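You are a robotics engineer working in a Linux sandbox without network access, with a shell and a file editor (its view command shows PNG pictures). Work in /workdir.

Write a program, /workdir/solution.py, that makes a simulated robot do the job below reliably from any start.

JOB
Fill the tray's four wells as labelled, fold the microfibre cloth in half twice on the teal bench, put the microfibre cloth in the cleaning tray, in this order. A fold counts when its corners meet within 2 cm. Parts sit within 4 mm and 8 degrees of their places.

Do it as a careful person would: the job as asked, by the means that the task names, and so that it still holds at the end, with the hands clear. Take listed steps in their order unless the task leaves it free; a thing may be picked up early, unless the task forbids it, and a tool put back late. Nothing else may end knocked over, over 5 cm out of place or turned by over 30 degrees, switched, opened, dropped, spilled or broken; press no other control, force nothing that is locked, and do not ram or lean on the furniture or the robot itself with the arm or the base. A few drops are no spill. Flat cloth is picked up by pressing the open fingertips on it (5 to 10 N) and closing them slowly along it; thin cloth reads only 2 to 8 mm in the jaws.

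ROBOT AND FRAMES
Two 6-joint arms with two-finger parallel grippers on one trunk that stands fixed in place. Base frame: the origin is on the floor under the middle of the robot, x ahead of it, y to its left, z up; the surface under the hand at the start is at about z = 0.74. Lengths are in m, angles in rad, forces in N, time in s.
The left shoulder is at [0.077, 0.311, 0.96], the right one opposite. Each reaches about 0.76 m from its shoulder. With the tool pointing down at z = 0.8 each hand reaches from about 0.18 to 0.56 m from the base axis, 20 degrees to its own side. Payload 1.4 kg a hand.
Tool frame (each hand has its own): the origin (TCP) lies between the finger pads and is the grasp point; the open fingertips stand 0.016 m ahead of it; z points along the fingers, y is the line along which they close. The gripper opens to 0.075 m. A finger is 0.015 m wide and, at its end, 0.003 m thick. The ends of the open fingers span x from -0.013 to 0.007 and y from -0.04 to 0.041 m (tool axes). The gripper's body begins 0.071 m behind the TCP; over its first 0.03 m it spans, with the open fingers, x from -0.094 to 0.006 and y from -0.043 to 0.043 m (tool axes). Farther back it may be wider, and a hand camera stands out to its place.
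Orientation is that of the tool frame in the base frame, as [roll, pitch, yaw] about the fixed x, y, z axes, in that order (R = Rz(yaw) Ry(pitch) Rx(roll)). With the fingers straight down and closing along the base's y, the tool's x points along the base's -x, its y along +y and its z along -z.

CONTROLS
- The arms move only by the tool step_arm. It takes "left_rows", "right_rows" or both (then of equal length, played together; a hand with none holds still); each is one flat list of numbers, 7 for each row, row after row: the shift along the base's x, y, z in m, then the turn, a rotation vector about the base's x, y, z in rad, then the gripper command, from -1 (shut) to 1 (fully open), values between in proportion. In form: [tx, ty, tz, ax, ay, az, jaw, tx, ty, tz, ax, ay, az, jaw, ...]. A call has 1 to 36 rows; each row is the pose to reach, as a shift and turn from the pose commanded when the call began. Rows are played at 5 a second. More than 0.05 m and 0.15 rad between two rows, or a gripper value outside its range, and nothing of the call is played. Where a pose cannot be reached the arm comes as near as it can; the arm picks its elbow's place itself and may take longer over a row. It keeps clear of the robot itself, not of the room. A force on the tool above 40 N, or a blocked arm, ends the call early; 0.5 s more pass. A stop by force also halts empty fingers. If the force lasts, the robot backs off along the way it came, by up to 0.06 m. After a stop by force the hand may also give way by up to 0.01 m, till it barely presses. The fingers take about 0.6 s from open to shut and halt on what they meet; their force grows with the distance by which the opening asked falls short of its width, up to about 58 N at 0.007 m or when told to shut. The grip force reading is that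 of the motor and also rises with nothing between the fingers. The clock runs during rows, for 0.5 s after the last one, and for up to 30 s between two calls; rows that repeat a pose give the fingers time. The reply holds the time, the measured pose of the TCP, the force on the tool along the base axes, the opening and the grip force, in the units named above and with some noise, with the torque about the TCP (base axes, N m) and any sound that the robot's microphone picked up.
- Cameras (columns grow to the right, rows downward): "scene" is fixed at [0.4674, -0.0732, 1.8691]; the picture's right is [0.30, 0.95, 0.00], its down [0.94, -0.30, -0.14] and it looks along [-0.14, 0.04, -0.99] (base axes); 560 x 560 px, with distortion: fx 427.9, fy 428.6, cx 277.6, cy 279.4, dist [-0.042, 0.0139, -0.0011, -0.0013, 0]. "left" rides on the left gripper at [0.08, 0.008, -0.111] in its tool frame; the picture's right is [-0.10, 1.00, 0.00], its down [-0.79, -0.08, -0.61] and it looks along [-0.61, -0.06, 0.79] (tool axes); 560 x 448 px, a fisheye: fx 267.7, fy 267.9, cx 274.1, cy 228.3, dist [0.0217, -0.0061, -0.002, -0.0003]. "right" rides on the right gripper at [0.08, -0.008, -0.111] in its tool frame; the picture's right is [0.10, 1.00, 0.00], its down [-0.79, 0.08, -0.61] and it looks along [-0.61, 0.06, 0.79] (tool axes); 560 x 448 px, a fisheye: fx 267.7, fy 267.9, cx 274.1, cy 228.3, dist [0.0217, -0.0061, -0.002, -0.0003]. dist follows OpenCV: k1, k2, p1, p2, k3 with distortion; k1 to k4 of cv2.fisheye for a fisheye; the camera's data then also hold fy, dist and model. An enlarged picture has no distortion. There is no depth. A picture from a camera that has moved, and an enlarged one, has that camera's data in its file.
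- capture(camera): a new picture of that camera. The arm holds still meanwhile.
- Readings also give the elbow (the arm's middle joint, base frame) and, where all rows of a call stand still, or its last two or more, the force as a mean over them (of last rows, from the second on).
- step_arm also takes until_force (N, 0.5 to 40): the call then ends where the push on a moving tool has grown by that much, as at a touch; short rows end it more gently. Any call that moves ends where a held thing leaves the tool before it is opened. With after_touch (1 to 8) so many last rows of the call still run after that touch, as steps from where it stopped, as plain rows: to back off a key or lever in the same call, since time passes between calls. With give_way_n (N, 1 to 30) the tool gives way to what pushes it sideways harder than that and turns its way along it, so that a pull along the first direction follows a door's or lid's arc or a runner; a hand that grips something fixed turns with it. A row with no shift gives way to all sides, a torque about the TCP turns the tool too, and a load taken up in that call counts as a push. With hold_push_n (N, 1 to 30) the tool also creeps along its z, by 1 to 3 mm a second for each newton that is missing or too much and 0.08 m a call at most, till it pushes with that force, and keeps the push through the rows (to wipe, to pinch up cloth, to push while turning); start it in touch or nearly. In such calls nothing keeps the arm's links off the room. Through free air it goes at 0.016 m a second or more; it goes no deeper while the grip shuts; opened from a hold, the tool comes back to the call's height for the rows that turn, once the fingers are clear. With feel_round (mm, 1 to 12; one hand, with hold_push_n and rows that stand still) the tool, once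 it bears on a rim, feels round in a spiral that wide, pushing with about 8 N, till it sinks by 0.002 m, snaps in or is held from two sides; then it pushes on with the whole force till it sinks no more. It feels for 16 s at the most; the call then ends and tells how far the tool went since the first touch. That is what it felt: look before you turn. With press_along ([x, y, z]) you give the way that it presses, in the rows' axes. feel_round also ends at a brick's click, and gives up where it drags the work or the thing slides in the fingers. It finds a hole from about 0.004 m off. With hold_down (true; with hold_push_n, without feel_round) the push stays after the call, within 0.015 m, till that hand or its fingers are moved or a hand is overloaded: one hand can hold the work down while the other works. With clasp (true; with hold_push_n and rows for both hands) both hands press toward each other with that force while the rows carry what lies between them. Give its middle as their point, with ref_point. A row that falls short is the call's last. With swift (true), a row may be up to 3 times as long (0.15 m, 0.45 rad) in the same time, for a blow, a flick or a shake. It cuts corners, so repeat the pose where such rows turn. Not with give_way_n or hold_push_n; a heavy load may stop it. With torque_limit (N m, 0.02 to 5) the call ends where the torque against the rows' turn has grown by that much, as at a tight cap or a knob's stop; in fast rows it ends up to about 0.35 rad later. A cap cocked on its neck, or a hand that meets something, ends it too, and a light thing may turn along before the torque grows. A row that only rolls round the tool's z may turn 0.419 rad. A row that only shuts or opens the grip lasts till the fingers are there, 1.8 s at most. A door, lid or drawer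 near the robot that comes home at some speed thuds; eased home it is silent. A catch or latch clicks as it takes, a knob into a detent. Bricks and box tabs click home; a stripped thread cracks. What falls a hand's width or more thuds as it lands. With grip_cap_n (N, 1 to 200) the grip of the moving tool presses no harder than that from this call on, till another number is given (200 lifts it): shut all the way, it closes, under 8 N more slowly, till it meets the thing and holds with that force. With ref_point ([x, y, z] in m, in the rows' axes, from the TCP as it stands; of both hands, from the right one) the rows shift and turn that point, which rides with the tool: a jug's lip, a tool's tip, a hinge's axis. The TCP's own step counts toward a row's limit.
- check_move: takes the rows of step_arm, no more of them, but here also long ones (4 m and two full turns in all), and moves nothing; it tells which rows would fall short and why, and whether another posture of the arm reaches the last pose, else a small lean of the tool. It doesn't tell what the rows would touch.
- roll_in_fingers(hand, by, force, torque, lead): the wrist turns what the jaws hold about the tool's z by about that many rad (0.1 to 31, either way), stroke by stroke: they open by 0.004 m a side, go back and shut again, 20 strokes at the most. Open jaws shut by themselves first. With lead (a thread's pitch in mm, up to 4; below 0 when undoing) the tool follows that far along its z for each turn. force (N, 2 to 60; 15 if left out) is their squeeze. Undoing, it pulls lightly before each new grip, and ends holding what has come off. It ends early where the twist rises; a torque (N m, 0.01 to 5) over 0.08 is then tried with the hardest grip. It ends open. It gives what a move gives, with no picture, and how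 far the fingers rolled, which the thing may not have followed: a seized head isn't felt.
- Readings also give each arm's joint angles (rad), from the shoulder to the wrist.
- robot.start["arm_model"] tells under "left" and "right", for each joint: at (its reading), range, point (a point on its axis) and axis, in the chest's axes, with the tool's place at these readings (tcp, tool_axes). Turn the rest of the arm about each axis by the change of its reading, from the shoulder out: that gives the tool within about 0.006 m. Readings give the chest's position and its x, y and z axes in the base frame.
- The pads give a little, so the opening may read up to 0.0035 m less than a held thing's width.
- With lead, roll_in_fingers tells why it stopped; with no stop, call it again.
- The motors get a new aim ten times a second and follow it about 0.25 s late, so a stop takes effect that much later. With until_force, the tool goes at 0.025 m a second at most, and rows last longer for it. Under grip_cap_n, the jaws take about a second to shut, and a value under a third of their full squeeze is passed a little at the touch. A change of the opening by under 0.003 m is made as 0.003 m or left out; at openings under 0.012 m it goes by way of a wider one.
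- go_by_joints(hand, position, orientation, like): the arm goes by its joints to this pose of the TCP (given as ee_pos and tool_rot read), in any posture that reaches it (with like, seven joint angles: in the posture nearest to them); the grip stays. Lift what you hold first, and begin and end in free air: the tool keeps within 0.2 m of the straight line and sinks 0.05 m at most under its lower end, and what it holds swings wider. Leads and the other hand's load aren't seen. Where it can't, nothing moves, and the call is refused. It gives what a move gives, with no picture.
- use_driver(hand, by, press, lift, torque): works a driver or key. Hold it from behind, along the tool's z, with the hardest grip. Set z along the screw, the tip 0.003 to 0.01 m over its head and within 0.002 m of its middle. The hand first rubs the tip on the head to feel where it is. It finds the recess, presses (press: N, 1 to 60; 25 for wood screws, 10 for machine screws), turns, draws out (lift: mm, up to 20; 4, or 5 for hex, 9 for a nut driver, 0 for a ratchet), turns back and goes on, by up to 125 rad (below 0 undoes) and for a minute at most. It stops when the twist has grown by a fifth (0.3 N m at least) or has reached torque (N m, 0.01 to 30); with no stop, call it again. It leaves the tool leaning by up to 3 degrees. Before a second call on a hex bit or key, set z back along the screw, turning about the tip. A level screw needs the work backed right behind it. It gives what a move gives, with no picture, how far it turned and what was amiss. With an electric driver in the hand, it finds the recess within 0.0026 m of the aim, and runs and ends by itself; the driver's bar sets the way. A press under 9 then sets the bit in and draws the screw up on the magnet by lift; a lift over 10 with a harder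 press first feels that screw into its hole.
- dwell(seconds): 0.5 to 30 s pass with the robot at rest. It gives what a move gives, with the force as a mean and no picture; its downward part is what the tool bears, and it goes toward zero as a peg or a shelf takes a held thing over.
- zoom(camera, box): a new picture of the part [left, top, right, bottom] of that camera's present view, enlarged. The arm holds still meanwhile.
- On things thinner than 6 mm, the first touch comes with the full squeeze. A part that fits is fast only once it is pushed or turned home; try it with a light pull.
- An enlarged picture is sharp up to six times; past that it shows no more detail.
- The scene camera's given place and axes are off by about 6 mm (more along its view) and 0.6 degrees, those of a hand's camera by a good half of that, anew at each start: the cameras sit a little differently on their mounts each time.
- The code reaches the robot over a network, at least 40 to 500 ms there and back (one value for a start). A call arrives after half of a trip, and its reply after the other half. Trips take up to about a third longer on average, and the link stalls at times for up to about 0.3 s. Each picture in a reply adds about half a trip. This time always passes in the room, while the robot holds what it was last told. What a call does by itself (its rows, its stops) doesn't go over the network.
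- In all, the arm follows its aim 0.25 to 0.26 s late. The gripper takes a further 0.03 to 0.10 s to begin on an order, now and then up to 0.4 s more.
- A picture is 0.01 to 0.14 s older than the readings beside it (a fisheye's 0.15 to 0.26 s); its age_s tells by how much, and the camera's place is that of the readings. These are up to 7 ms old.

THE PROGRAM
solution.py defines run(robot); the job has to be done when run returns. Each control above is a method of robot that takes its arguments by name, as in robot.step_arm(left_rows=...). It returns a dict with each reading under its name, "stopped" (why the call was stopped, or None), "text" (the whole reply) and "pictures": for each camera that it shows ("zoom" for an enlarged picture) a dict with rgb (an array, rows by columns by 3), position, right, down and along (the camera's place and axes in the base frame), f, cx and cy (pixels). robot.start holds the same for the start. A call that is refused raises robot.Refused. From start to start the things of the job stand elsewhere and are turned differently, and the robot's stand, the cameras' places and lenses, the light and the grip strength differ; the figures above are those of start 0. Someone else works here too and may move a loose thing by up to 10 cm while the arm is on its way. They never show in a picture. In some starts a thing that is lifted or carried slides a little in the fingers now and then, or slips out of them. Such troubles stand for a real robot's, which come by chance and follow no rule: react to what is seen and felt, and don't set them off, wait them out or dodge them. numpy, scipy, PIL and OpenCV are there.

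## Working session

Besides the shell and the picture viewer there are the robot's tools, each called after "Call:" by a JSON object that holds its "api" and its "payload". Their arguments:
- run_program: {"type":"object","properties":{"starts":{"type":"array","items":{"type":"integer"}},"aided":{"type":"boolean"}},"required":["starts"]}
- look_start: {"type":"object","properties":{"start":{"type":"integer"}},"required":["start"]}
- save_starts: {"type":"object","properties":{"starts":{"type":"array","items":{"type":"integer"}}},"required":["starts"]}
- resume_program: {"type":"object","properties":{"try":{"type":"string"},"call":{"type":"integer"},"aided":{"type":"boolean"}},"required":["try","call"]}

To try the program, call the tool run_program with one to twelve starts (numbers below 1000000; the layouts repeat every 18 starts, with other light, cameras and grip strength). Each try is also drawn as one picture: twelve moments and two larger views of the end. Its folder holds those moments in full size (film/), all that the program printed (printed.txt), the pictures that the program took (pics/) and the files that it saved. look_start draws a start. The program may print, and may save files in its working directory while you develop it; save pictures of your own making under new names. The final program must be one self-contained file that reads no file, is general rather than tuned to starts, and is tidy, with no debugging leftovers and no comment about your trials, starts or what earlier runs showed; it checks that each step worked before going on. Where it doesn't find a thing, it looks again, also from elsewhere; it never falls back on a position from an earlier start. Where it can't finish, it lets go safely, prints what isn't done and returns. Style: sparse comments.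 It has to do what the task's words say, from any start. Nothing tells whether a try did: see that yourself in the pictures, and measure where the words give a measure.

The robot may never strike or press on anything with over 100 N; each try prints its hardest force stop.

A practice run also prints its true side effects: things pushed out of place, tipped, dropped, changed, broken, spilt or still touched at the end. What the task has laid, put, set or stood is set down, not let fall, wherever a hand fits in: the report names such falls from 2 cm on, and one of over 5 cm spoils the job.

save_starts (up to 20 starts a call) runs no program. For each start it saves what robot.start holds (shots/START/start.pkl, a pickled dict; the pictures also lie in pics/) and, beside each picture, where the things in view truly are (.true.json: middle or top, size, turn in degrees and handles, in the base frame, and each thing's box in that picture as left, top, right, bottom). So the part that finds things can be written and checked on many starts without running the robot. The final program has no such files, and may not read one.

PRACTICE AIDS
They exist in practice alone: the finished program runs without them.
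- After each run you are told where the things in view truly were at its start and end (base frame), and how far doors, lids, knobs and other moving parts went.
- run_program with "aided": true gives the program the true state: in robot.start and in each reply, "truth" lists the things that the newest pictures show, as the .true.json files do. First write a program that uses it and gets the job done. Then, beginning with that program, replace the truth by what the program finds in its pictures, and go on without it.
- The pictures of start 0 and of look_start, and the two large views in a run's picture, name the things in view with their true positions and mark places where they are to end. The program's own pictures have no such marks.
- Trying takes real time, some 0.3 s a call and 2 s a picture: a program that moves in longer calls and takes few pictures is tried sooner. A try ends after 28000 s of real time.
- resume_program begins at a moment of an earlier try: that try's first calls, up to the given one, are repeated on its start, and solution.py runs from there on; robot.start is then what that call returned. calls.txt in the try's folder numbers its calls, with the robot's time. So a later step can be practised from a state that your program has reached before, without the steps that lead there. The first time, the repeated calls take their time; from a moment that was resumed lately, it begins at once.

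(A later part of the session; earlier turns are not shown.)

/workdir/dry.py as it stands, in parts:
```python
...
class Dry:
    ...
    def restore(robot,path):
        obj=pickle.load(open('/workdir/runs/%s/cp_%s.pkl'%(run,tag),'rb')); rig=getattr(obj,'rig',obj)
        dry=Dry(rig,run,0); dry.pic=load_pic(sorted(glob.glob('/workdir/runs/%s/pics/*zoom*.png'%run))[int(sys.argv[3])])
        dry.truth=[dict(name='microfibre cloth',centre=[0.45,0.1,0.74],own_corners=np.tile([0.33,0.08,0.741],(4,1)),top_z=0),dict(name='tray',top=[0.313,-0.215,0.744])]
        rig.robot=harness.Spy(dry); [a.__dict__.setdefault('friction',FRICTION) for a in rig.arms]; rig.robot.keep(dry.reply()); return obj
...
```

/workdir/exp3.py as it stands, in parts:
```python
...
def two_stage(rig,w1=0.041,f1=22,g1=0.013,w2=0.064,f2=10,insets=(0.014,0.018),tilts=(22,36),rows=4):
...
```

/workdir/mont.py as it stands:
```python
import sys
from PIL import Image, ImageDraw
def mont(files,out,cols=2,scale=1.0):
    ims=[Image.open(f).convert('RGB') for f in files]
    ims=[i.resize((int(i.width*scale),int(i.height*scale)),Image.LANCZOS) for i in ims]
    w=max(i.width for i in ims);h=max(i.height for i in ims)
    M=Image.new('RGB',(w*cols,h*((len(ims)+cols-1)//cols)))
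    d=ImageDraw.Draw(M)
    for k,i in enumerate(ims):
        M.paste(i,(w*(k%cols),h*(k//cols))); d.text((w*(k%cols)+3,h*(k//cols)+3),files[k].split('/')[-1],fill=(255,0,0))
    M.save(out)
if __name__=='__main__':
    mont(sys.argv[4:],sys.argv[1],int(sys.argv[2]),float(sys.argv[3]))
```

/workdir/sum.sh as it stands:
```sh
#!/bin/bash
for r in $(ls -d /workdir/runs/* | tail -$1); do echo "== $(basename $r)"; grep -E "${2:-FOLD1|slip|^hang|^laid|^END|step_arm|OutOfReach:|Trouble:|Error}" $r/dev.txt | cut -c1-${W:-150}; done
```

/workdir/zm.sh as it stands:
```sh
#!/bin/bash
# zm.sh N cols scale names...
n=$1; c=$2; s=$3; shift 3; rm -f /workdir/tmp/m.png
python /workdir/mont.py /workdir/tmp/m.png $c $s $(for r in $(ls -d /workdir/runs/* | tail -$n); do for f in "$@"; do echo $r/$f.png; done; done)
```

```bash
cd /workdir; cat exp3.py; cat solution.py; sed -n 1,175p exp.py
```

```text
from exp2 import *
def arch(rig,gap=0.04,lift=0.008,force=8,insets=(0.012,0.02),tilts=(8,44),w=0.074,th=d(46),rows=3,fin=True):
    L,Rr=rig.arms; far,ex,ey,width=stripframe(rig,th); ah=bearing(ex)-np.pi/2; say('PARAM',gap,lift,force,'strip',pairs(corners(rig),ah))
    spots=[at(far-insets[0]*ex,BENCH+2*LAYER),at(far-(width-insets[1])*ex,BENCH+2*LAYER)]
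    G={a:(p,tool(ah-a.side*np.pi/2,d(t))) for a,p,t in zip(rig.arms,spots,tilts)}
    rig.swing({a:(at(g[0],0.83)-0.03*(a.side<0)*ex,g[1],w) for a,g in G.items()})
    aims=land(rig,G,w,force); C0=peek(rig)
    Z=lambda t: save(rig.look(L,at(far,0.755)+np.array([0.04*ey,-0.04*ey]),learn=False),'z'+t)
    rig.send({a:[(q,j) for j in np.linspace(w,gap,rows+1)[1:]]+[(q,gap)]*2 for a,q in aims.items()},free=False); slip(rig,ey,C0); Z('0')
    P={a:a.pose() for a in G}
    rig.play({a:line(a.state(),(P[a][0]+lift*UP,P[a][1],gap),rows=3) for a in G},rest=2); say('lifted',*[np.round((a.pose()[0]-P[a][0])*1e3,1) for a in G]); Z('1')
    for _ in range(3):
        if not rig.grip({a:0 for a in G},3,3,free=False): break
    say('open',*[np.round(a.opening*1e3,1) for a in G]); slip(rig,ey,C0); Z('2')
    pair=Grip(rig,list(G),ah); checkpoint(pair,rig,'g2')
    if fin: finish2(pair)
def trials(rig,specs,inset=0.012,th=d(46)):
    L=rig.left; far,ex,ey,width=stripframe(rig,th); C=peek(rig); size=norm(C[3]-C[2]); cell=size/20; say('size %.1f'%(size*1e3))
    for n,(k,w,force,rows) in enumerate(specs):
        C0=C; e=(C[3]+C[2])/2 if k==0 else (C[3]-(10-k)*cell*unit(C[3]-C[2]) if k>0 else C[2]+(10+k)*cell*unit(C[3]-C[2]))
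        spot=at(e-inset*ex,BENCH+2*LAYER); R=None
        for t in (8,4,0,-4,-8,-12,-16,-20):
            R=tool(bearing(-ex),d(t))
            if L.joints(spot+0.06*UP+0.01*ex,R) is not None: break
        if n==0: rig.swing({L:(at(spot,0.82),R,w)})
        else: rig.move(L,at(spot,0.8),R,w)
        q=land(rig,{L:(spot,R)},w,8)[L]+L.strain(-(force-8)*UP); rig.send({L:[(q,w)]*3},free=False)
        off=(L.pose()[0]+toe(L.pose()[1])-spot)@ey; o=L.opening
        for _ in range(3):
            if not rig.send({L:[(q,j) for j in np.linspace(L.opening,0,rows+1)[1:]]+[(q,0)]*3},free=False): break
        C=peek(rig); m=np.array([C0[0]-C[0],C0[3]-C[3],C[1]-C0[1],C[2]-C0[2]])@ey*1e3
        say('k %d w %.0f F %d rows %d off %.1f open %.1f'%(k,o*1e3,force,rows,off*1e3,L.opening*1e3),'B,T left',np.round(m[:2]),'right',np.round(m[2:]),'lag %.0f %.0f'%(m[1]-m[0],m[3]-m[2]))
        save(rig.look(L,at(e,0.75)+np.array([0.025*ey,-0.025*ey]),learn=False),'z%d'%n)
        rig.move(L,L.pose()[0]+0.002*UP); rig.grip({L:0.014},2,1); rig.move(L,L.pose()[0]+0.045*UP); C=peek(rig)
def probe(rig):
    a=rig.left; R=tool(-0.5,0.3); p=np.array([0.45,0.15,0.84]); rig.swing({a:(p,R,0.03)})
    f=lambda x: ' '.join('%5.1f'%v for v in x*1e3)
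    for s,steps in ((1,(1.0,0.003,0.002,0.001,0.001,0)),(-1,(0.8,0.15,0.15,0.15,0.002,0.001)),(1,(0.8,0.15,0.15,0.15,0.002,0.001))):
        for k,st_ in enumerate(steps):
            q=a.q.copy(); step=s*(2*FRICTION*st_ if st_>0.1 else np.full(6,st_))
            rig.send({a:[(a.aim+step,a.jaw)]},free=False); say('step',f(step),'| moved',f(a.q-q),'| lag',f(a.aim-a.q))
    q=a.q.copy(); r=rig.robot.dwell(seconds=5); a.read(r); say('creep',f(a.q-q))
def servo_test(rig):
    rng=np.random.default_rng(1)
    rig.swing({a:(np.array([0.42,0.25*a.side,0.9]),tool(-0.3*a.side,0.3),0.03) for a in rig.arms}); rig.feel_friction(); say('F',*[np.round(a.friction*1e3) for a in rig.arms])
    for k in range(6):
        G={a:(np.array([rng.uniform(.33,.52),rng.uniform(.15,.3)*a.side,0.88]),tool(rng.uniform(-1,0.3)*a.side,0.35),0.03) for a in rig.arms}
        rig.play({a:line(a.state(),g) for a,g in G.items()}); log={a:[] for a in G}
        for i in range(6):
            for a,g in G.items(): log[a].append('%.1f/%.0f'%(norm((a.pose()[0]-g[0])[:2])*1e3,norm(rotvec(g[1]@a.pose()[1].T))*1e3))
            rig.settle(G,0.0006,1)
        say(*[' '.join(l)+' |' for l in log.values()])
def hyst(rig):
    a=rig.left; rig.swing({a:(np.array([0.36,0.02,0.86]),tool(-0.5,0.1),0.075)}); rig.move(a,np.array([0.55,0.25,0.88]),tool(-0.3,0.5))
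    rig.send({a:[(a.aim+2*FRICTION+0.03*s,a.jaw) for s in (0,0.5,0.8,1,1)]},free=False)
    def true():
        v=rig.look(a,learn=False); (cp_,cR),C,_=rig.map.locate(v,a.pose()[0],0.005,0.019)
        p,R=a.pose(); p0,R0=a.camera(p,R); T=cR@R0.T
        return a.chain.solve(cp_+T@(p-p0)-a.shift,T@R,a.q)[0]
    t0,q0,a0=true(),a.q.copy(),a.aim.copy(); f=lambda x: ' '.join('%3.0f'%v for v in x*1e3)
    for s in (-.25,-.5,-.7,-.85,-1,-1.2,-1.5,-1.25,-1,-.8,-.65,-.5,-.3,0):
        rig.send({a:[(a0+2*FRICTION*s,a.jaw)]*2},free=False); say('aim',f(a.aim-a0),'| read',f(a.q-q0),'| true',f(true()-t0))
def land2(rig,G,w,force,ey):
    poses={a:(spot-toe(R),R) for a,(spot,R) in G.items()}
    rig.play({a:route([a.state(),(p+0.03*UP,R,w)])+line((p+0.03*UP,R,w),(p+0.007*UP,R,w),0.008) for a,(p,R) in poses.items()})
    rig.settle({a:(p+0.005*UP,R) for a,(p,R) in poses.items()},0.001,4)
    off=lambda: [np.round((a.pose()[0]+toe(a.pose()[1])-G[a][0])@ey*1e3,1) for a in G]
    o=off(); aims=bear_down(rig,poses,force); say('off',*o,'->',*off()); return aims
def shut(rig,aims,rows=3):
    for _ in range(3):
        if not rig.send({a:[(q,j) for j in np.linspace(a.opening,0,rows+1)[1:]]+[(q,0)]*3 for a,q in aims.items()},free=False): break
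def narrow(rig,w=0.046,force=14,insets=(0.014,0.02),tilts=(8,44),th=d(46),rows=3,wr=None):
    L,Rr=rig.arms; rig.feel_friction(); far,ex,ey,width=stripframe(rig,th); ah=bearing(ex)-np.pi/2; say('PARAM',w,force,rows,'strip',pairs(corners(rig),ah))
    spots=[at(far-insets[0]*ex,BENCH+2*LAYER),at(far-(width-insets[1])*ex,BENCH+2*LAYER)]
    G={a:(p,tool(ah-a.side*np.pi/2,d(t))) for a,p,t in zip(rig.arms,spots,tilts)}
    rig.swing({a:(at(g[0],0.83)-0.03*(a.side<0)*ex,g[1],w) for a,g in G.items()}); C0=corners(rig)
    Z=lambda t: save(rig.look(L,at(far,0.75)+np.array([0.035*ey,-0.035*ey]),learn=False),'z'+t)
    shut(rig,land2(rig,{Rr:G[Rr]},wr or w,9,ey),5); slip(rig,ey,C0); Z('0')
    q=land2(rig,{L:G[L]},w,8,ey)[L]+L.strain(-(force-8)*UP); rig.send({L:[(q,w)]*3},free=False); Z('1')
    shut(rig,{L:q},rows); say('open',*[np.round(a.opening*1e3,1) for a in G]); slip(rig,ey,C0); Z('2')
    pair=Grip(rig,list(G),ah); checkpoint(pair,rig,'g2'); finish3(pair)
def finish3(pair):
    rig=pair.rig; m=pair.station; pair.carry([np.r_[m[:3]+0.165*UP,m[3],0]],0.015); say('hang',rel2(peek(rig,'u'),m[3]),'open',*[np.round(a.opening*1e3,1) for a in rig.arms]); eye(rig,rig.left,'z3',0.0,0.035)
    S=lambda s,h,r: np.r_[0.365+s,0.09,BENCH+h,0,r]
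    pair.carry([S(0.205,0.168,0.1)]); pair.carry([S(0.205,0.15,0.1),S(0.16,0.125,0.28),S(0,0.012,0.8)],0.012); say('laid',rel2(peek(rig,'l'),0))
    let_go(rig,pair,0.03); rig.park(*rig.arms); say('END',rel2(peek(rig,'e'),0)); checkpoint(rig,rig,'f2')
def slide(rig,spots,T,force=5,tilts=None):
    G={a:(p,tool(-a.side*0.5,tilts[a])) for a,p in spots.items()}
    rig.swing({a:(at(g[0],0.82),g[1],0.0) for a,g in G.items()}); land(rig,G,0.0,force)
    n=int(max(norm(T(p,1)-p) for p in spots.values())/0.008)+2; aims={}
    for a,p in spots.items():
        P,R=a.pose(); push=a.strain(-force*UP); lead=0.005*unit(T(p,1)-T(p,0.9))
        path=a.aims([(P+T(p,s)-p+lead*s,R,0.0) for s in np.arange(1,n+1)/n]); aims[a]=[(q+push,j) for q,j in path+path[-1:]*2]
    rig.send(aims,free=False); rig.rise(*spots,height=0.81)
def turn_strip(rig,goal=(0.45,0.06),th=d(46)):
    L,Rr=rig.arms; rig.feel_friction(); far,ex,ey,width=stripframe(rig,th); c=far-width/2*ex; turn=np.pi/2-bearing(ex)
    T=lambda p,s: at(c+(at(goal,c[2])-c)*s+rot(turn*s*UP)@(p-c),p[2])
    slide(rig,{a:at(c+a.side*0.105*ey-0.035*ex,BENCH+2*LAYER) for a in rig.arms},T,5,{L:d(8),Rr:d(32)})
    rig.park(*rig.arms); C=peek(rig,'t'); say('turned',pairs(C,0),C.mean(0)); checkpoint(rig,rig,'t')
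def narrow(rig,w=0.041,force=22,insets=(0.014,0.018),tilts=(24,36),rows=3,wr=0.048,stage=0.0):
    L,Rr=rig.arms; far,ex,ey,width=stripframe(rig,np.pi/2); ah=bearing(ex)-np.pi/2; say('PARAM',w,force,rows,stage,'ah %.0f width %.0f'%(np.degrees(ah),width*1e3))
    spots=[at(far-insets[0]*ex,BENCH+2*LAYER),at(far-(width-insets[1])*ex,BENCH+2*LAYER)]
    G={a:(p,tool(ah-a.side*np.pi/2,d(t))) for a,p,t in zip(rig.arms,spots,tilts)}
    rig.swing({a:(at(g[0],0.83)+0.03*a.side*ex,g[1],w) for a,g in G.items()}); C0=corners(rig)
    Z=lambda t: save(rig.look(L,at(far,0.75)+np.array([0.035*ey,-0.035*ey]),learn=False),'z'+t)
    aims=land2(rig,G,w,8,ey); firm={L:aims[L]+L.strain(-(force-8)*UP),Rr:aims[Rr]+Rr.strain(-4*UP)}
    rig.send({a:[(q,w)]*3 for a,q in firm.items()},free=False); Z('0')
    if stage:
        rig.send({a:[(q,w-stage)]*3 for a,q in firm.items()},free=False); slip(rig,ey,C0); firm=aims; rig.send({a:[(q,w-stage)]*3 for a,q in firm.items()},free=False)
    Z('1'); shut(rig,firm,rows); say('open',*[np.round(a.opening*1e3,1) for a in G]); slip(rig,ey,C0); Z('2')
    pair=Grip(rig,list(G),ah); checkpoint(pair,rig,'g2'); finish3(pair)
def turn_strip(rig,goal=(0.46,0.06),th=d(46),force=6):
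    L=rig.left; rig.feel_friction(); far,ex,ey,width=stripframe(rig,th); c=at(far-width/2*ex,BENCH+2*LAYER); turn=np.pi/2-bearing(ex)
    R=tool(bearing(ex)-np.pi/2,0); spot=c; lean=lambda R,p: R
    for t in (0,-5,-10,-15,-20,-25):
        R=tool(bearing(ex)-np.pi,d(t))
        if L.joints(spot+0.06*UP,R) is not None: break
    rig.swing({L:(at(spot,0.80),R,0.074)}); land(rig,{L:(spot,R)},0.074,force); P,R=L.pose(); push=L.strain(-force*UP); tip=P+toe(R)
    path=[]
    for s in np.arange(1,13)/12:
        Q=tool(bearing(ex)-np.pi+turn*s,d(t)+s*d(10-t)); path.append((tip+(at(goal,c[2])-c)*s-toe(Q),Q,0.074))
    path=L.aims(path); rig.send({L:[(q+push,j) for q,j in path+path[-1:]*2]},free=False)
    rig.rise(L,height=0.81); rig.park(L); C=peek(rig,'t'); say('turned',pairs(C,0),C.mean(0),'tilt',t); checkpoint(rig,rig,'t')
def two_stage(rig,w1=0.041,f1=22,g1=0.013,w2=0.064,f2=10,insets=(0.014,0.018),tilts=(22,36),rows=4):
    L,Rr=rig.arms; far,ex,ey,width=stripframe(rig,np.pi/2); ah=bearing(ex)-np.pi/2; say('PARAM',w1,f1,g1,w2,f2,'ah %.0f width %.0f'%(np.degrees(ah),width*1e3))
    spots=[at(far-insets[0]*ex,BENCH+2*LAYER),at(far-(width-insets[1])*ex,BENCH+2*LAYER)]
    G={a:(p,tool(ah-a.side*np.pi/2,d(t))) for a,p,t in zip(rig.arms,spots,tilts)}
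    rig.swing({a:(at(g[0],0.83)+0.03*a.side*ex,g[1],w1) for a,g in G.items()}); C0=corners(rig)
    Z=lambda t: save(rig.look(L,at(far,0.75)+np.array([0.04*ey,-0.04*ey]),learn=False),'z'+t)
    aims=land2(rig,G,w1,8,ey); firm={L:aims[L]+L.strain(-(f1-8)*UP),Rr:aims[Rr]+Rr.strain(-4*UP)}
    rig.send({a:[(q,w1)]*3+[(q,w1-g1)]*3 for a,q in firm.items()},free=False); slip(rig,ey,C0); Z('0')
    rig.play({a:line(a.state(),(a.pose()[0]+0.008*UP,a.pose()[1],a.jaw),rows=3) for a in G}); rig.grip({a:w2 for a in G},2,1)
    poses={a:(p-toe(R),R) for a,(p,R) in G.items()}; rig.settle({a:(p+0.005*UP,R) for a,(p,R) in poses.items()},0.001,4)
    aims=bear_down(rig,poses,f2); Z('1')
    shut(rig,aims,rows); say('open',*[np.round(a.opening*1e3,1) for a in G]); slip(rig,ey,C0); Z('2')
    pair=Grip(rig,list(G),ah); checkpoint(pair,rig,'g2'); finish4(pair)
def finish4(pair):
    rig=pair.rig; m=pair.station; pair.carry([np.r_[m[:3]+0.15*UP,m[3],0]],0.015); say('hang',rel2(peek(rig,'u'),m[3]),'open',*[np.round(a.opening*1e3,1) for a in rig.arms]); eye(rig,rig.left,'z3',0.0,0.035)
    path_lay(pair,np.array([0.365,0.06,0]),0,[(0.195,0.135,0.1),(0.15,0.112,0.28),(0,0.012,0.8)])
    let_go(rig,pair,0.036); rig.park(*rig.arms); say('END',rel2(peek(rig,'e'),0)); checkpoint(rig,rig,'f2')
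import sys; sys.path.insert(0,'/workdir')
from exp3 import *
@guarded
def run(robot):
    rig=cp(robot,"f1"); turn_strip(rig); two_stage(rig)
import sys; sys.path.insert(0,'/workdir')
from core import *
from harness import *
def zoom_tips(rig,a,tag,r=0.05):
    P,R=a.pose(); save(rig.look(a,P+np.array([[r,r,0.016],[-r,-r,0.016]])@R.T),tag)
def low(R): return TIP*-R[2,2]+0.005*abs(R[2,0])
def pinch(rig,goals,w,force=7,rows=10,top=0.742,tag='p'):
    rig.play({a:line(a.state(),(at(p,0.79),R,w)) for a,(p,R) in goals.items()})
    rig.settle({a:(at(p,0.79),R) for a,(p,R) in goals.items()},0.002,2)
    rig.play({a:line(a.state(),(at(p,top+low(R)-0.001),R,w),0.012) for a,(p,R) in goals.items()},free=False)
    for a in goals: st(a,'down')
    lead={a:a.aim+a.strain(-force*UP) for a in goals}
    s=rig.send({a:[(a.aim+(lead[a]-a.aim)*k/4,w) for k in (1,2,3,4,4)] for a in goals},free=False)
    for a in goals: st(a,'press'); zoom_tips(rig,a,tag+'_0'+a.name[0])
    for _ in range(3):
        s=rig.send({a:[(lead[a],a.jaw)]*2+[(lead[a],a.jaw*(1-k/rows)) for k in range(1,rows+1)]+[(lead[a],0)]*2 for a in goals},free=False)
        for a in goals: st(a,'pinch')
        if not s: break
        rows=5
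    for a in goals: zoom_tips(rig,a,tag+'_1'+a.name[0])
def gaps(C): return np.round(norm(C[:,None]-C[None])*1e3).astype(int)[np.triu_indices(4,1)]
def report(rig,tag,pts=None):
    v=rig.overhead(); C=corners(rig); c=C.mean(0); t=rig.robot.truth['microfibre cloth']
    c=np.array(t['centre']); v=rig.overhead(c+np.array([[0.17,0.17,0],[-0.17,-0.17,0],[0.17,-0.17,0],[-0.17,0.17,0]])); save(v,tag)
    say(tag,np.round(C*1e3).astype(int).tolist(),"top",t["top_z"])
    return C
def drag(rig,goals,w,force=7,top=0.743,step=0.008):
    rig.play({a:line(a.state(),(at(p,0.79),R,w)) for a,(p,q,R) in goals.items()})
    rig.settle({a:(at(p,0.79),R) for a,(p,q,R) in goals.items()},0.002,2)
    rig.play({a:line(a.state(),(at(p,top+low(R)-0.001),R,w),0.012) for a,(p,q,R) in goals.items()},free=False)
    lead={a:a.strain(-force*UP) for a in goals}
    s=rig.send({a:[(a.aim+lead[a]*k/4,w) for k in (1,2,3,4,4)] for a in goals},free=False)
    for a in goals: st(a,'press')
    aims={}
    for a,(p,q,R) in goals.items():
        P=a.pose()[0]; path=a.aims(line((P,R,w),(at(q,P[2]),R,w),step))
        aims[a]=[(x+lead[a]*1.3,j) for x,j in path+path[-1:]*2]
    rig.send(aims,free=False)
    for a in goals: st(a,'dragged')
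    rig.play({a:line(a.state(),(at(a.pose()[0],0.81),a.pose()[1],w),0.012) for a in goals})
def sweep(rig,a,edge,inward,yaw,w=0.04,gap=0.006,force=6,thick=0.003,share=1.0,tilt=0.0,rows=10,tag='s',extra=0.0):
    R=tool(yaw,tilt); across=R[:,1]*np.sign(R[:,1]@inward)
    R=rot(np.cross(across,UP)*((thick+extra)/w))@R
    p=edge+across*(w/2-gap)
    rig.move(a,at(p,0.79),R,w); rig.settle({a:(at(p,0.79),R)},0.0015,2)
    rig.play({a:line(a.state(),(at(p,BENCH+thick/2+low(R)-0.0015),R,w),0.012)},free=False); st(a,'down')
    lead=a.strain(-force*UP)
    rig.send({a:[(a.aim+lead*k/4,w) for k in (1,2,3,4,4)]},free=False); st(a,'press'); zoom_tips(rig,a,tag+'0')
    P=a.pose()[0]; q0=a.joints(P,R,a.q); base=a.aim.copy()
    for part in ((1,rows//2+1),(rows//2+1,rows+1)):
        aims=[]
        for k in range(*part):
            s=k/rows; dq=a.joints(P+across*share*s*w/2,R,a.q)-q0
            aims.append((base+dq,w*(1-s)))
        rig.send({a:aims+aims[-1:]*2},free=False); st(a,'close'); zoom_tips(rig,a,tag+str(part[0]))
    rig.send({a:[(a.aim,0)]*3},free=False); st(a,'shut')
def low(R): return max(0.0155*-R[2,2]-x*R[2,0] for x in (-0.004,0.007))
def scoop(rig,goals,w=0.042,gap=0.005,force=6,thick=0.0013,share=0.0,rows=8,tag='s',stages=1,extra=0.0,pics=True):
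    plan={}
    for a,(edge,inward,R) in goals.items():
        across=R[:,1]*np.sign(R[:,1]@inward)
        R=rot(np.cross(across,UP)*((thick+extra)/w))@R
        plan[a]=(edge+across*(w/2-gap)-at(R[:,2],0)*TIP,R,across)
    rig.play({a:line(a.state(),(at(p,0.775),R,w)) for a,(p,R,_) in plan.items()})
    rig.settle({a:(at(p,0.775),R) for a,(p,R,_) in plan.items()},0.0015,2)
    rig.play({a:line(a.state(),(at(p,BENCH+thick/2+low(R)),R,w),0.012) for a,(p,R,_) in plan.items()},free=False)
    for a in plan: say('   off',np.round((a.pose()[0]-plan[a][0])[:2]*1e3,1))
    rig.send({a:[(a.aim+a.strain(-force*UP)*k/3,w) for k in (1,2,3,3)] for a in plan},free=False)
    base={}
    for a,(p,R,across) in plan.items():
        st(a,'press'); P=a.pose()[0]
        if pics: zoom_tips(rig,a,tag+a.name[0]+'0',0.04)
        base[a]=(a.aim.copy(),a.joints(P+across*share*w/2,R,a.q)-a.joints(P,R,a.q))
    for n,part in enumerate(np.array_split(np.arange(1,rows+1),stages)):
        ks=list(part)+[part[-1]]*3
        s=rig.send({a:[(b+dq*k/rows,w*(1-k/rows)) for k in ks] for a,(b,dq) in base.items()},free=False)
        for _ in range(3):
            if not s: break
            k=part[-1]
            s=rig.send({a:[(b+dq*(1-a.opening/w),a.opening)]*2+[(b+dq*k/rows,w*(1-k/rows))]*4 for a,(b,dq) in base.items()},free=False)
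        for a in plan:
            st(a,'close')
            if pics: zoom_tips(rig,a,tag+a.name[0]+str(n+1),0.04)
def sheet(rig,c=None,ahead=0):
    if c is None: c=outline(rig.overhead()).mean(0)
    v=rig.overhead(c+np.array([[0.2,0.2,0],[-0.2,-0.2,0],[0.2,-0.2,0],[-0.2,0.2,0]]))
    return quad(outline(v),ahead)
def press(rig,a,p,R,force=5,w=0.0,top=0.743,hold=5):
    rig.move(a,at(p,0.79),R,w); rig.play({a:line(a.state(),(at(p,top+low(R)),R,w),0.012)},free=False)
    rig.send({a:[(a.aim+a.strain(-force*UP)*min(1,k/3),w) for k in range(1,3+hold)]},free=False); st(a,'press')
    rig.move(a,at(p,0.80),R,w)
def variant():
    return int(os.getcwd().split('start')[-1])//18
def side_view(rig,a,c,tag):
    p=np.array([c[0]-0.02,c[1]+a.side*0.24,0.86]); R=tool(-a.side*np.pi/2,0.85)
    try: rig.swing({a:(p,R,OPEN)}); save(rig.look(a),tag)
    except Trouble as e: say(e)
def guarded(f):
    def run(robot):
        try: f(robot)
        except Exception: say(traceback.format_exc()[-700:])
    return run
def pinch2(rig,goals,w,force=7,rows=10,top=0.7413,tag='p',pics=True):
    plan={a:(p-at(R[:,2],0)*TIP,R) for a,(p,R) in goals.items()}
    z=lambda R,h: top+low(R)+h
    rig.play({a:line(a.state(),(at(p,z(R,0.025)),R,w)) for a,(p,R) in plan.items()})
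    rig.play({a:line(a.state(),(at(p,z(R,0.006)),R,w),0.008) for a,(p,R) in plan.items()})
    rig.settle({a:(at(p,z(R,0.005)),R) for a,(p,R) in plan.items()},0.0012,3)
    rig.send({a:[(a.aim+(a.joints(at(a.pose()[0],z(R,0)),a.pose()[1],a.q)-a.q+a.strain(-force*UP))*k/4,w) for k in (1,2,3,4,4)] for a,(p,R) in plan.items()},free=False)
    for a,(p,R) in plan.items():
        say('   off',a.name,np.round((a.pose()[0]-p)@R[:,1]*1e3,1)); st(a,'press')
    base={a:a.aim.copy() for a in plan}
    s=rig.send({a:[(base[a],w*(1-k/rows)) for k in list(range(1,rows+1))+[rows]*3] for a in plan},free=False)
    for _ in range(3):
        if not s: break
        s=rig.send({a:[(base[a],a.opening)]*2+[(base[a],a.opening/2)]+[(base[a],0)]*4 for a in plan},free=False)
    for a in plan:
        st(a,'shut')
        if pics: zoom_tips(rig,a,tag+a.name[0],0.04)
def mism(C,ey): return np.round([(C[0]-C[1])@ey*1e3,(C[3]-C[2])@ey*1e3,(C[0]-C[1])@np.cross(ey,UP)*1e3,(C[3]-C[2])@np.cross(ey,UP)*1e3])
def lay(rig,pair,end,ahead,hang,roll=0.9,run=0.17,tag=None,last=0.012):
    u=heading(ahead)
    S=lambda s,h,r: np.r_[at(end,BENCH+h)+s*u,ahead,r]
    pair.carry([S(run,hang+0.02,0)])
    if tag: report(rig,tag+'0'); save(rig.look(list(pair.seats)[0]),tag+'h0')
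    pair.carry([S(run-0.02,hang-0.005,0.1),S(run-0.08,hang-0.045,0.4)],0.012)
    if tag: report(rig,tag+'1'); save(rig.look(list(pair.seats)[0]),tag+'h1')
    pair.carry([S(0.02,0.04,roll),S(0,last,roll)],0.012)
    if tag: report(rig,tag+'2'); save(rig.look(list(pair.seats)[0]),tag+'h2')
def let_go(rig,pair,w=0.016):
    arms=list(pair.seats)
    rig.play({a:line(a.state(),(a.pose()[0]+w/2*abs(a.pose()[1][2,1])*UP,a.pose()[1],w),rows=4) for a in arms},rest=2)
    back=-heading(pair.station[3])
    rig.play({a:route([a.state(),(a.pose()[0]-0.03*a.pose()[1][:,2]+0.02*back,a.pose()[1],w),(a.pose()[0]-0.03*a.pose()[1][:,2]+0.03*back+0.08*UP,a.pose()[1],w)],step=0.012) for a in arms})
d=np.radians
def frame(C):
    ey=unit(C[0]-C[1]+C[3]-C[2]); ey=unit(at(ey,0)); return C.mean(0),np.cross(ey,UP),ey
def natural(a,p,tilts=(0.1,0.2,0.3,0.45,0.6,0.75)):
    for t in tilts:
        R=tool(bearing(p-a.shoulder),t)
        if a.joints(p+0.07*UP+0.02*unit(at(p-a.shoulder,0)),R) is not None: return R
def predrag(rig,C,goal,yaw=0.0,force=5):
    c,ex,ey=frame(C); L,Rr=rig.arms
    turn=wrap(yaw-bearing(ex))
    T=lambda p,s: at(c+(at(goal,c[2])-c)*s+rot(turn*s*UP)@(p-c),p[2])
    depth=0.03
    while min(T(C[k]+depth*ex,s)[0] for k in (0,1) for s in (0,1))<0.29: depth+=0.01
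    spots={L:at(C[0]+depth*ex-0.03*ey,BENCH+LAYER),Rr:at(C[1]+depth*ex+0.03*ey,BENCH+LAYER)}
    G={a:(p,tool(0,0.12)) for a,p in spots.items()}
    rig.swing({a:(at(g[0],0.86),g[1],0.0) for a,g in G.items()})
    land(rig,G,0.0,force)
    n=int(max(norm(T(p,1)-p) for p in spots.values())/0.008)+2
    aims={}
    for a,p in spots.items():
        P,R=a.pose(); push=a.strain(-force*UP)
        path=a.aims([(P+T(p,s)-p,R,0.0) for s in np.arange(1,n+1)/n])
        aims[a]=[(q+push,j) for q,j in path+path[-1:]*2]
    rig.send(aims,free=False)
    for a in spots: st(a,'dragged')
    rig.rise(*rig.arms,height=0.86)
def halves(rig,tag,ex):
    C=corners(rig); out=[]
    for a,(n,f) in zip(rig.arms,((0,3),(1,2))):
        p,R=a.pose(); p=p+toe(R); out+=[(p-C[n])@ex,(C[f]-p)@ex]
    say(tag,'halves near/far L,R',np.round(np.array(out)*1e3))
def fold1(rig,C,w,force,inset=0.04,xf=0.37,tag='f',roll=0.8):
    c,ex,ey=frame(C); L,Rr=rig.arms; yaw=bearing(ex)
    G={L:(at((C[0]+C[3])/2-inset*ey,BENCH+LAYER),tool(yaw-np.pi/2,d(8))),Rr:(at((C[1]+C[2])/2+inset*ey,BENCH+LAYER),tool(yaw+np.pi/2,d(8)))}
    rig.swing({a:(at(g[0],0.86),g[1],w) for a,g in G.items()})
    aims=land(rig,G,w,force)
    for a in G: st(a,'press')
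    report(rig,tag+'p'); halves(rig,'pressed',ex)
    gather(rig,aims,10); rig.grip({a:0 for a in G},1,2,free=False)
    for a in G: st(a,'shut')
    report(rig,tag+'g'); halves(rig,'gathered',ex)
```

```bash
cd /workdir; sed -n '/^def cp(/,/^def /p;/^def peek/,/^def rel3/p;/^def stripframe/,/^def /p;/^def path_lay/,/^def /p;/^def slip/,/^def /p' exp.py | head -70; cat > solution.py <<'E'
import sys; sys.path.insert(0,'/workdir')
from exp3 import *
@guarded
def run(robot):
    rig=restore(robot,'110_start136/cp_t.pkl'); two_stage(rig,tilts=(24,36))
E
```

```text
def peek(rig,tag=None,c=None):
    c=np.array(rig.robot.truth['microfibre cloth']['centre']) if c is None and 'microfibre cloth' in rig.robot.truth else (np.array([0.45,0.08,0.74]) if c is None else c)
    v=rig.overhead(at(c,0.76)+np.array([[0.17,0.17,0],[-0.17,-0.17,0],[0.17,-0.17,0],[-0.17,0.17,0]]))
    if tag: save(v,tag)
    return corners(rig)
def rel2(C,th):
    D=np.round((C-C.mean(0))@rot(th*UP)*1e3).astype(int)
    return 'max %2d along %s across %s up %s'%(gaps(C).max(),D[:,0],D[:,1],np.round((C[:,2]-BENCH)*1e3).astype(int))
def pinchB(rig,th,forces=(9,9),leads=(0,0),insets=(0.018,0.022),tilts=(8,44),w=0.074):
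    C=sheet(rig,ahead=th); ey=unit(at(C[3]-C[2],0)); ex=np.cross(ey,UP)
    far=(C[2]+C[3])/2; width=(far-(C[0]+C[1])/2)@ex; say('width',width)
    pair=pair_pinch(rig,[at(far-insets[0]*ex,BENCH+2*LAYER),at(far-(width-insets[1])*ex,BENCH+2*LAYER)],bearing(ex)-np.pi/2,d(tilts),w,forces,leads,'s')
    C=corners(rig); say('slip',np.round([(C[0]-C[3])@ey*1e3,(C[2]-C[1])@ey*1e3]))
    return pair
def path_lay(pair,end,th,keys,step=0.012):
def path_lay(pair,end,th,keys,step=0.012):
    u=heading(th); S=lambda s,h,r: np.r_[at(end,BENCH+h)+s*u,th,r]
    u=heading(th); S=lambda s,h,r: np.r_[at(end,BENCH+h)+s*u,th,r]
    pair.carry([S(keys[0][0],0.155,0.1)])
    pair.carry([S(keys[0][0],0.155,0.1)])
    pair.carry([S(*k) for k in keys],step)
    pair.carry([S(*k) for k in keys],step)
def turn_lay(rig,pair,centre,th,tag,roll=0.8,hang=0.13):
def turn_lay(rig,pair,centre,th,tag,roll=0.8,hang=0.13):
    m=pair.station; u=heading(th)
    pair.carry([np.r_[m[:3]+0.15*UP,m[3],0]],0.015)
    path_lay(pair,centre-0.058*u,th,[(0.16,0.135,0.1),(0.1,0.1,0.35),(0,0.012,0.8)])
    let_go(rig,pair,0.03); rig.park(*pair.seats); return peek(rig,tag+'e')
def first(robot):
    rig=Rig(Spy(robot)); rig.calibrate(); rig.park(*rig.arms)
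    C=sheet(rig); foldA(rig,C,0.022,(0,0.015),np.array([0.47,0.09,0]),d(46)); checkpoint(rig,rig,'f1')
    return rig
def two_handed(rig,insets,tilts=(8,44)):
    pair=pinchB(rig,d(46),insets=insets,tilts=tilts); checkpoint(pair,rig,'g2')
    m=pair.station; pair.carry([np.r_[m[:3]+0.15*UP,m[3],0]],0.015); say('hang',rel2(peek(rig,'u'),m[3]))
    path_lay(pair,np.array([0.355,0.09,0]),0,[(0.195,0.135,0.1),(0.15,0.112,0.28),(0,0.012,0.8)]); say('laid',rel2(peek(rig,'l'),0))
    let_go(rig,pair,0.036); rig.park(*rig.arms); say('END',rel2(peek(rig,'e'),0)); checkpoint(rig,rig,'f2')
def one_handed(rig,share,tilt=25):
    Rr=rig.right; th=d(46); w=0.074
    C=sheet(rig,ahead=th); ey=unit(at(C[3]-C[2],0)); ex=np.cross(ey,UP)
    far=(C[2]+C[3])/2; width=(far-(C[0]+C[1])/2)@ex
    G={Rr:(at(far-share*width*ex,BENCH+2*LAYER),tool(bearing(ex),d(tilt)))}
    rig.swing({a:(at(g[0],0.84),g[1],w) for a,g in G.items()})
    aims=land(rig,G,w,10); gather2(rig,aims,{Rr:0}); rig.grip({Rr:0},1,2,free=False); st(Rr,'shut')
    C=peek(rig,'sg'); say('slip',np.round([(C[0]-C[3])@ey*1e3,(C[2]-C[1])@ey*1e3]))
    pair=Grip(rig,[Rr],bearing(ex)-np.pi/2); checkpoint(pair,rig,'g2'); m=pair.station
    pair.carry([np.r_[m[:3]+0.16*UP,m[3],0]],0.015); say('hang',rel2(peek(rig,'u'),m[3]))
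    watch(rig,rig.left,m[:3],'w0',d(120),z=0.84,pitch=1.55); rig.park(rig.left)
    t2=d(-10)
    path_lay(pair,np.array([0.34,0.07,0]),t2,[(0.23,0.15,0.1),(0.16,0.115,0.28),(0,0.012,0.8)]); say('laid',rel2(peek(rig,'l'),t2))
    let_go(rig,pair,0.036); rig.park(Rr); say('END',rel2(peek(rig,'e'),t2)); checkpoint(rig,rig,'f2')
def hp(a,m,ahead,roll,tilt,flip=1):
    R=rot(ahead*UP)@rot([0,-roll,0])@tool(flip*np.pi/2,tilt)
    return m-R@[0.002,0,0.013],R,a.jaw
def diamond(rig,inset=0.02,w=0.074,tilt=44,air=0,lays=1):
    L,Rr=rig.arms; th0=d(46)
    C=sheet(rig,ahead=th0); ey=unit(at(C[3]-C[2],0)); ex=np.cross(ey,UP)
    far=(C[2]+C[3])/2; width=(far-(C[0]+C[1])/2)@ex
    G={Rr:(at(far-(width-inset)*ex,BENCH+2*LAYER),tool(bearing(ex),d(tilt)))}
    rig.swing({a:(at(g[0],0.84),g[1],w) for a,g in G.items()})
    aims=land(rig,G,w,10); gather2(rig,aims,{Rr:0}); rig.grip({Rr:0},1,2,free=False); st(Rr,'shut')
    C=peek(rig,'sg'); say('slip',np.round([(C[0]-C[3])@ey*1e3,(C[2]-C[1])@ey*1e3]))
    p,R=Rr.pose(); k=np.r_[p+R@[0.002,0,0.013],bearing(ex)-np.pi/2,0,d(tilt)]
    th=d(38); u=heading(th); end=np.array([0.32,-0.02,BENCH])
    k=go(rig,Rr,[k,k+[0.02,0.02,0.12,0,0,0],k+[0.02,0.02,0.215,0,0,0]]); C=peek(rig,'u'); say('hang',rel2(C,k[3]))
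    S=lambda s,h,r: np.r_[end+s*u+h*UP,th,r,d(air)]
    k=S(0.2,0.215,0.75); rig.play({Rr:line(Rr.state(),hp(Rr,k[:3],*k[3:]),0.015,0.07)})
    for n in range(lays):
        k=go(rig,Rr,[k,S(0.27,0.2,0.85)]); C=peek(rig,'v%d'%n); say('hang',rel2(C,th))
        k=go(rig,Rr,[k,S(0.2,0.165,0.8),S(0,0.012,0.8)],0.012); say('laid',rel2(peek(rig,'l%d'%n),th))
```

Call:
{"api": "resume_program", "payload": {"try": "110_start136", "call": 70, "aided": true}}

```text
start 136: the program ran to its end; ended at 205 s after 34 calls; force stops 0; side effects: none; picture: runs/114_start136/film.png
truly, at the start (base frame, m): air blower middle [0.205, 0.399, 0.792], turned -126.0 degrees; screen cleaner middle [0.426, 0.351, 0.794], turned -79.0 degrees; dust brush middle [0.328, 0.337, 0.781], turned 8.0 degrees; swab tube middle [0.248, 0.232, 0.779], turned -112.0 degrees; microfibre cloth middle [0.441, 0.057, 0.742], its own corners [[0.249, 0.17, 0.741], [0.324, -0.133, 0.741], [0.633, -0.053, 0.741], [0.557, 0.242, 0.741]], 99% lying open; teal bench top [0.498, -0.275, 0.74], turned -90.0 degrees; tray top [0.313, -0.265, 0.744], turned -90.0 degrees; cleaning tray middle [0.35, -0.265, 0.754], turned -90.0 degrees
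truly, at the end (base frame, m): air blower middle [0.205, 0.399, 0.792], turned -126.0 degrees; screen cleaner middle [0.426, 0.351, 0.794], turned -79.0 degrees; dust brush middle [0.328, 0.337, 0.781], turned 8.0 degrees; swab tube middle [0.248, 0.232, 0.779], turned -112.0 degrees; microfibre cloth middle [0.425, 0.066, 0.745], its own corners [[0.508, 0.126, 0.741], [0.512, 0.136, 0.742], [0.492, 0.158, 0.741], [0.487, 0.138, 0.742]], 28% lying open; teal bench top [0.498, -0.275, 0.74], turned -90.0 degrees; tray top [0.313, -0.265, 0.744], turned -90.0 degrees; bridge bar middle [0.214, -0.665, 0.745], turned -90.0 degrees; white phone middle [0.283, -0.54, 0.745], turned -90.0 degrees; thumb nut middle [0.27, -0.665, 0.747], turned 0.0 degrees; thumb nut middle [0.328, -0.665, 0.747], turned 0.0 degrees; pressure plate middle [0.283, -0.79, 0.748], turned -90.0 degrees; green pad middle [0.423, -0.5, 0.744], turned 0.0 degrees
```

```bash
cd /workdir; W=170 ./sum.sh 1 "."; ./zm.sh 1 3 0.6 z0 z1 z2 z3 l e
```

```text
== 114_start136
PARAM 0.041 22 0.013 0.064 10 ah -29 width 142
off 1.6 0.1 -> 0.3 0.8
slip [-0.  3.] moved B,T left [10. 10.] right [8. 9.]
open 5.5 5.1
slip [10. 13.] moved B,T left [24. 34.] right [22. 33.]
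CHECKPOINT g2 call 24 t 176.8
hang max 42 along [ -8   6  15 -13] across [-14  -1  17  -1] up [ 2  1 20 19] open 3.1 3.1
END max 36 along [  8  12  -8 -13] across [-14  -4  18  -2] up [1 2 1 2]
CHECKPOINT f2 call 34 t 204.9
Traceback (most recent call last):
  File "/workdir/mont.py", line 13, in <module>
    mont(sys.argv[4:],sys.argv[1],int(sys.argv[2]),float(sys.argv[3]))
    ~~~~^^^^^^^^^^^^^^^^^^^^^^^^^^^^^^^^^^^^^^^^^^^^^^^^^^^^^^^^^^^^^^
  File "/workdir/mont.py", line 4, in mont
    ims=[Image.open(f).convert('RGB') for f in files]
         ~~~~~~~~~~^^^
    fp = builtins.open(filename, "rb")
FileNotFoundError: [Errno 2] No such file or directory: '/workdir/runs/114_start136/l.png'
```

```bash
cd /workdir; ./zm.sh 1 3 0.6 z0 z1 z2 z3 u e; sed -n '/^def slip/,+3p;/^def stripframe/,+5p;/^def cp(/,+2p' exp.py
```

```text
def cp(robot,tag,run='036'): return restore(robot,'%s_start%d/cp_%s.pkl'%(run,startno(),tag))
def stripframe(rig,th=d(46)):
def stripframe(rig,th=d(46)):
    C=sheet(rig,ahead=th); ey=unit(at(C[3]-C[2],0)); ex=np.cross(ey,UP)
    C=sheet(rig,ahead=th); ey=unit(at(C[3]-C[2],0)); ex=np.cross(ey,UP)
    far=(C[2]+C[3])/2; return far,ex,ey,(far-(C[0]+C[1])/2)@ex
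def slip(rig,ey,C0=None):
def slip(rig,ey,C0=None):
    C=peek(rig); s='slip %s'%np.round([(C[0]-C[3])@ey*1e3,(C[2]-C[1])@ey*1e3])
    C=peek(rig); s='slip %s'%np.round([(C[0]-C[3])@ey*1e3,(C[2]-C[1])@ey*1e3])
    if C0 is not None: s+=' moved B,T left %s right %s'%(np.round([(C0[0]-C[0])@ey*1e3,(C0[3]-C[3])@ey*1e3]),np.round([(C[1]-C0[1])@ey*1e3,(C[2]-C0[2])@ey*1e3]))
    if C0 is not None: s+=' moved B,T left %s right %s'%(np.round([(C0[0]-C[0])@ey*1e3,(C0[3]-C[3])@ey*1e3]),np.round([(C[1]-C0[1])@ey*1e3,(C[2]-C0[2])@ey*1e3]))
    say(s); return C
```

View /workdir/tmp/m.png

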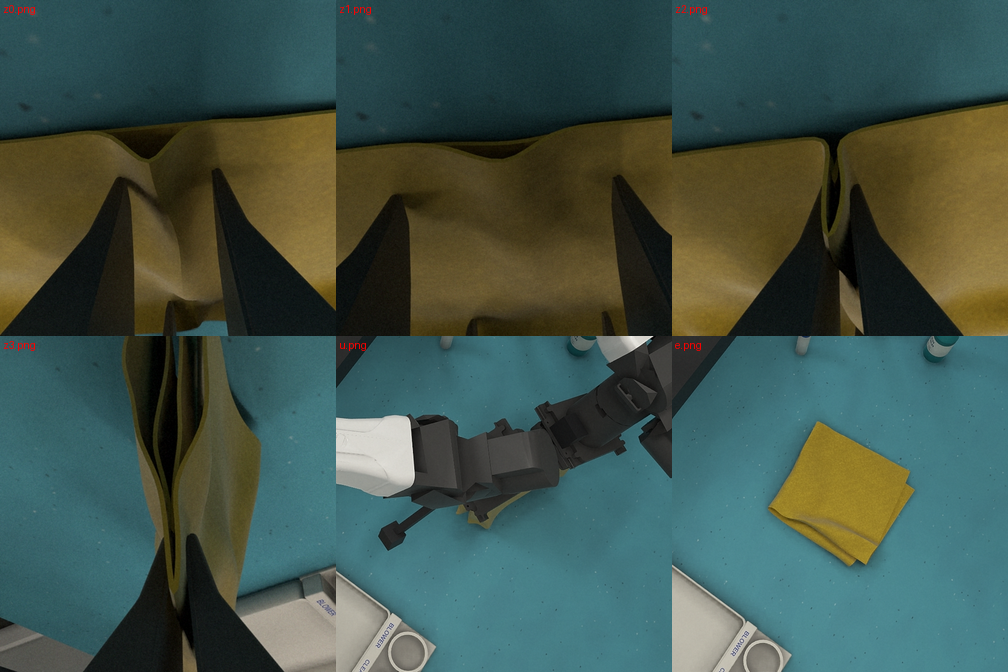

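```bash
cd /workdir; grep -n "offset\|margin" exp.py exp2.py | cut -c1-220; for r in runs/0[3-9]* runs/10*; do f=$r/dev.txt; [ -f $f ] && grep -q -i "FOLD1" $f && echo "$(basename $r): $(grep -E 'FOLD1|^slip|^END|PARAM' $f | cut -c1-110 | tr '\n' '|')"; done | cut -c1-330 | tail -22
```

```text
exp.py:393:def first(robot,offset=0.0,site=(0.46,0.11),th=d(46)):
exp.py:396:    pair=pair_pinch(rig,[at((C[0]+C[3])/2-inset*ey+offset/2*ex,BENCH+LAYER),at((C[1]+C[2])/2+inset*ey+offset/2*ex,BENCH+LAYER)],bearing(ex),d([8,8]),0.074,(8,8),(0,0.015),'f')
exp.py:401:def margin_fold(rig,insets=(0.002,0.022),tilts=(8,44),forces=(8,9),w=(0.074,0.074),leads=(0,0),th=d(46)):
030_start65: FOLD1 near-far L [ 2. -1. -2.] R [-5.  1. -2.]|slip [8. 0.]|
030_start76: FOLD1 near-far L [ 0.  3. -2.] R [-32.  -2.   0.]|slip [3. 8.]|
030_start94: FOLD1 near-far L [ 4. -1. -1.] R [-9. -5. -1.]|slip [ 1. 10.]|
036_start130: FOLD1 near-far L [-1.  4. -2.] R [ 0.  1. -2.]|
036_start134: FOLD1 near-far L [-1.  4. -2.] R [-2.  1. -2.]|
036_start136: FOLD1 near-far L [-1. -1. -2.] R [-4. -1. -1.]|slip [13. 13.]|END max 29 along [  9   9  -5 -12] across [ -4 -11   7   9] up [2 6 4 3]|
036_start137: FOLD1 near-far L [-3.  6. -2.] R [-1.  4. -2.]|slip [10.  6.]|END max 29 along [  9   8  -2 -15] across [-6 -9  6  9] up [2 4 5 1]|
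036_start148: FOLD1 near-far L [ 1.  4. -2.] R [-6.  2. -2.]|
036_start152: FOLD1 near-far L [ 0.  3. -2.] R [ 0.  1. -2.]|
036_start154: FOLD1 near-far L [-8.  6. -1.] R [ 1.  4. -2.]|slip [13. -2.]|END max 21 along [10  0 -1 -8] across [-4 -1 -4  8] up [2 4 6 1]|
036_start155: FOLD1 near-far L [-1.  5. -2.] R [ 1.  4. -2.]|
036_start166: FOLD1 near-far L [-1.  4. -2.] R [ 0.  4. -2.]|slip [ 6. -5.]|END max 19 along [-1  5  2 -6] across [10 -8  4 -6] up [2 4 5 1]|
036_start172: FOLD1 near-far L [ 2.  2. -2.] R [-1.  1. -2.]|slip [15.  1.]|END max 20 along [ 5  2 -4 -4] across [ 9 -5  5 -9] up [3 4 6 1]|
036_start173: FOLD1 near-far L [-1.  4. -2.] R [-1.  4. -2.]|slip [13. 11.]|END max 48 along [ 16  18  -5 -29] across [ -1  -1  14 -12] up [1 5 1 1]|
053_start184: FOLD1 near-far L [-4.  4.  0.] R [ 0.  3. -1.]|PARAM (0.002, 0.022) (8, 44) (8, 9) (0.074, 0.074) width 143|
053_start188: FOLD1 near-far L [-4. 16. -1.] R [16. 11.  0.]|PARAM (0.002, 0.022) (8, 44) (8, 9) (0.074, 0.074) width 139|
053_start190: FOLD1 near-far L [ 1.  4. -2.] R [-1.  2. -2.]|PARAM (0.002, 0.022) (8, 44) (8, 9) (0.074, 0.074) width 140|slip [ 4. -2.]|slip [23.  1.] moved B,T left [18. 38.] right [23. 25.]|END max 49 along [ 17  -3  -3 -12] across [-26   3   8  14] up [4 1 2 1]|
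053_start191: FOLD1 near-far L [-1.  8. -2.] R [15.  6. -1.]|PARAM (0.002, 0.022) (8, 44) (8, 9) (0.074, 0.074) width 147|slip [ 8. -6.]|slip [14.  1.] moved B,T left [21. 28.] right [21. 27.]|END max 75 along [ 19  22  -9 -31] across [-22 -21  10  32] up [1 2 1 1]|
053_start202: FOLD1 near-far L [-12.  19.  -1.] R [33. 16.  0.]|PARAM (0.002, 0.022) (8, 44) (8, 9) (0.074, 0.074) width 145|slip [ 21. -14.]|slip [ 15. -16.] moved B,T left [43. 37.] right [35. 33.]|END max 47 along [  3   2  18 -21] across [  3  16 -22   4] up [2 5 3 1]|
053_start206: FOLD1 near-far L [-5. 14. -1.] R [16. 12.  0.]|PARAM (0.002, 0.022) (8, 44) (8, 9) (0.074, 0.074) width 142|slip [ 13. -12.]|slip [18. -1.] moved B,T left [33. 38.] right [20. 30.]|END max 48 along [ -3  18  15 -29] across [-4  7 -2 -2] up [1 1 3 1]|
053_start208: FOLD1 near-far L [-1. 11. -2.] R [16. 11.  0.]|PARAM (0.002, 0.022) (8, 44) (8, 9) (0.074, 0.074) width 143|slip [ 11. -11.]|slip [16.  1.] moved B,T left [29. 34.] right [28. 40.]|END max 43 along [ -5  17  14 -25] across [  7   0 -12   6] up [1 1 3 1]|
053_start209: FOLD1 near-far L [-5. 16. -1.] R [17. 15.  0.]|PARAM (0.002, 0.022) (8, 44) (8, 9) (0.074, 0.074) width 145|
```

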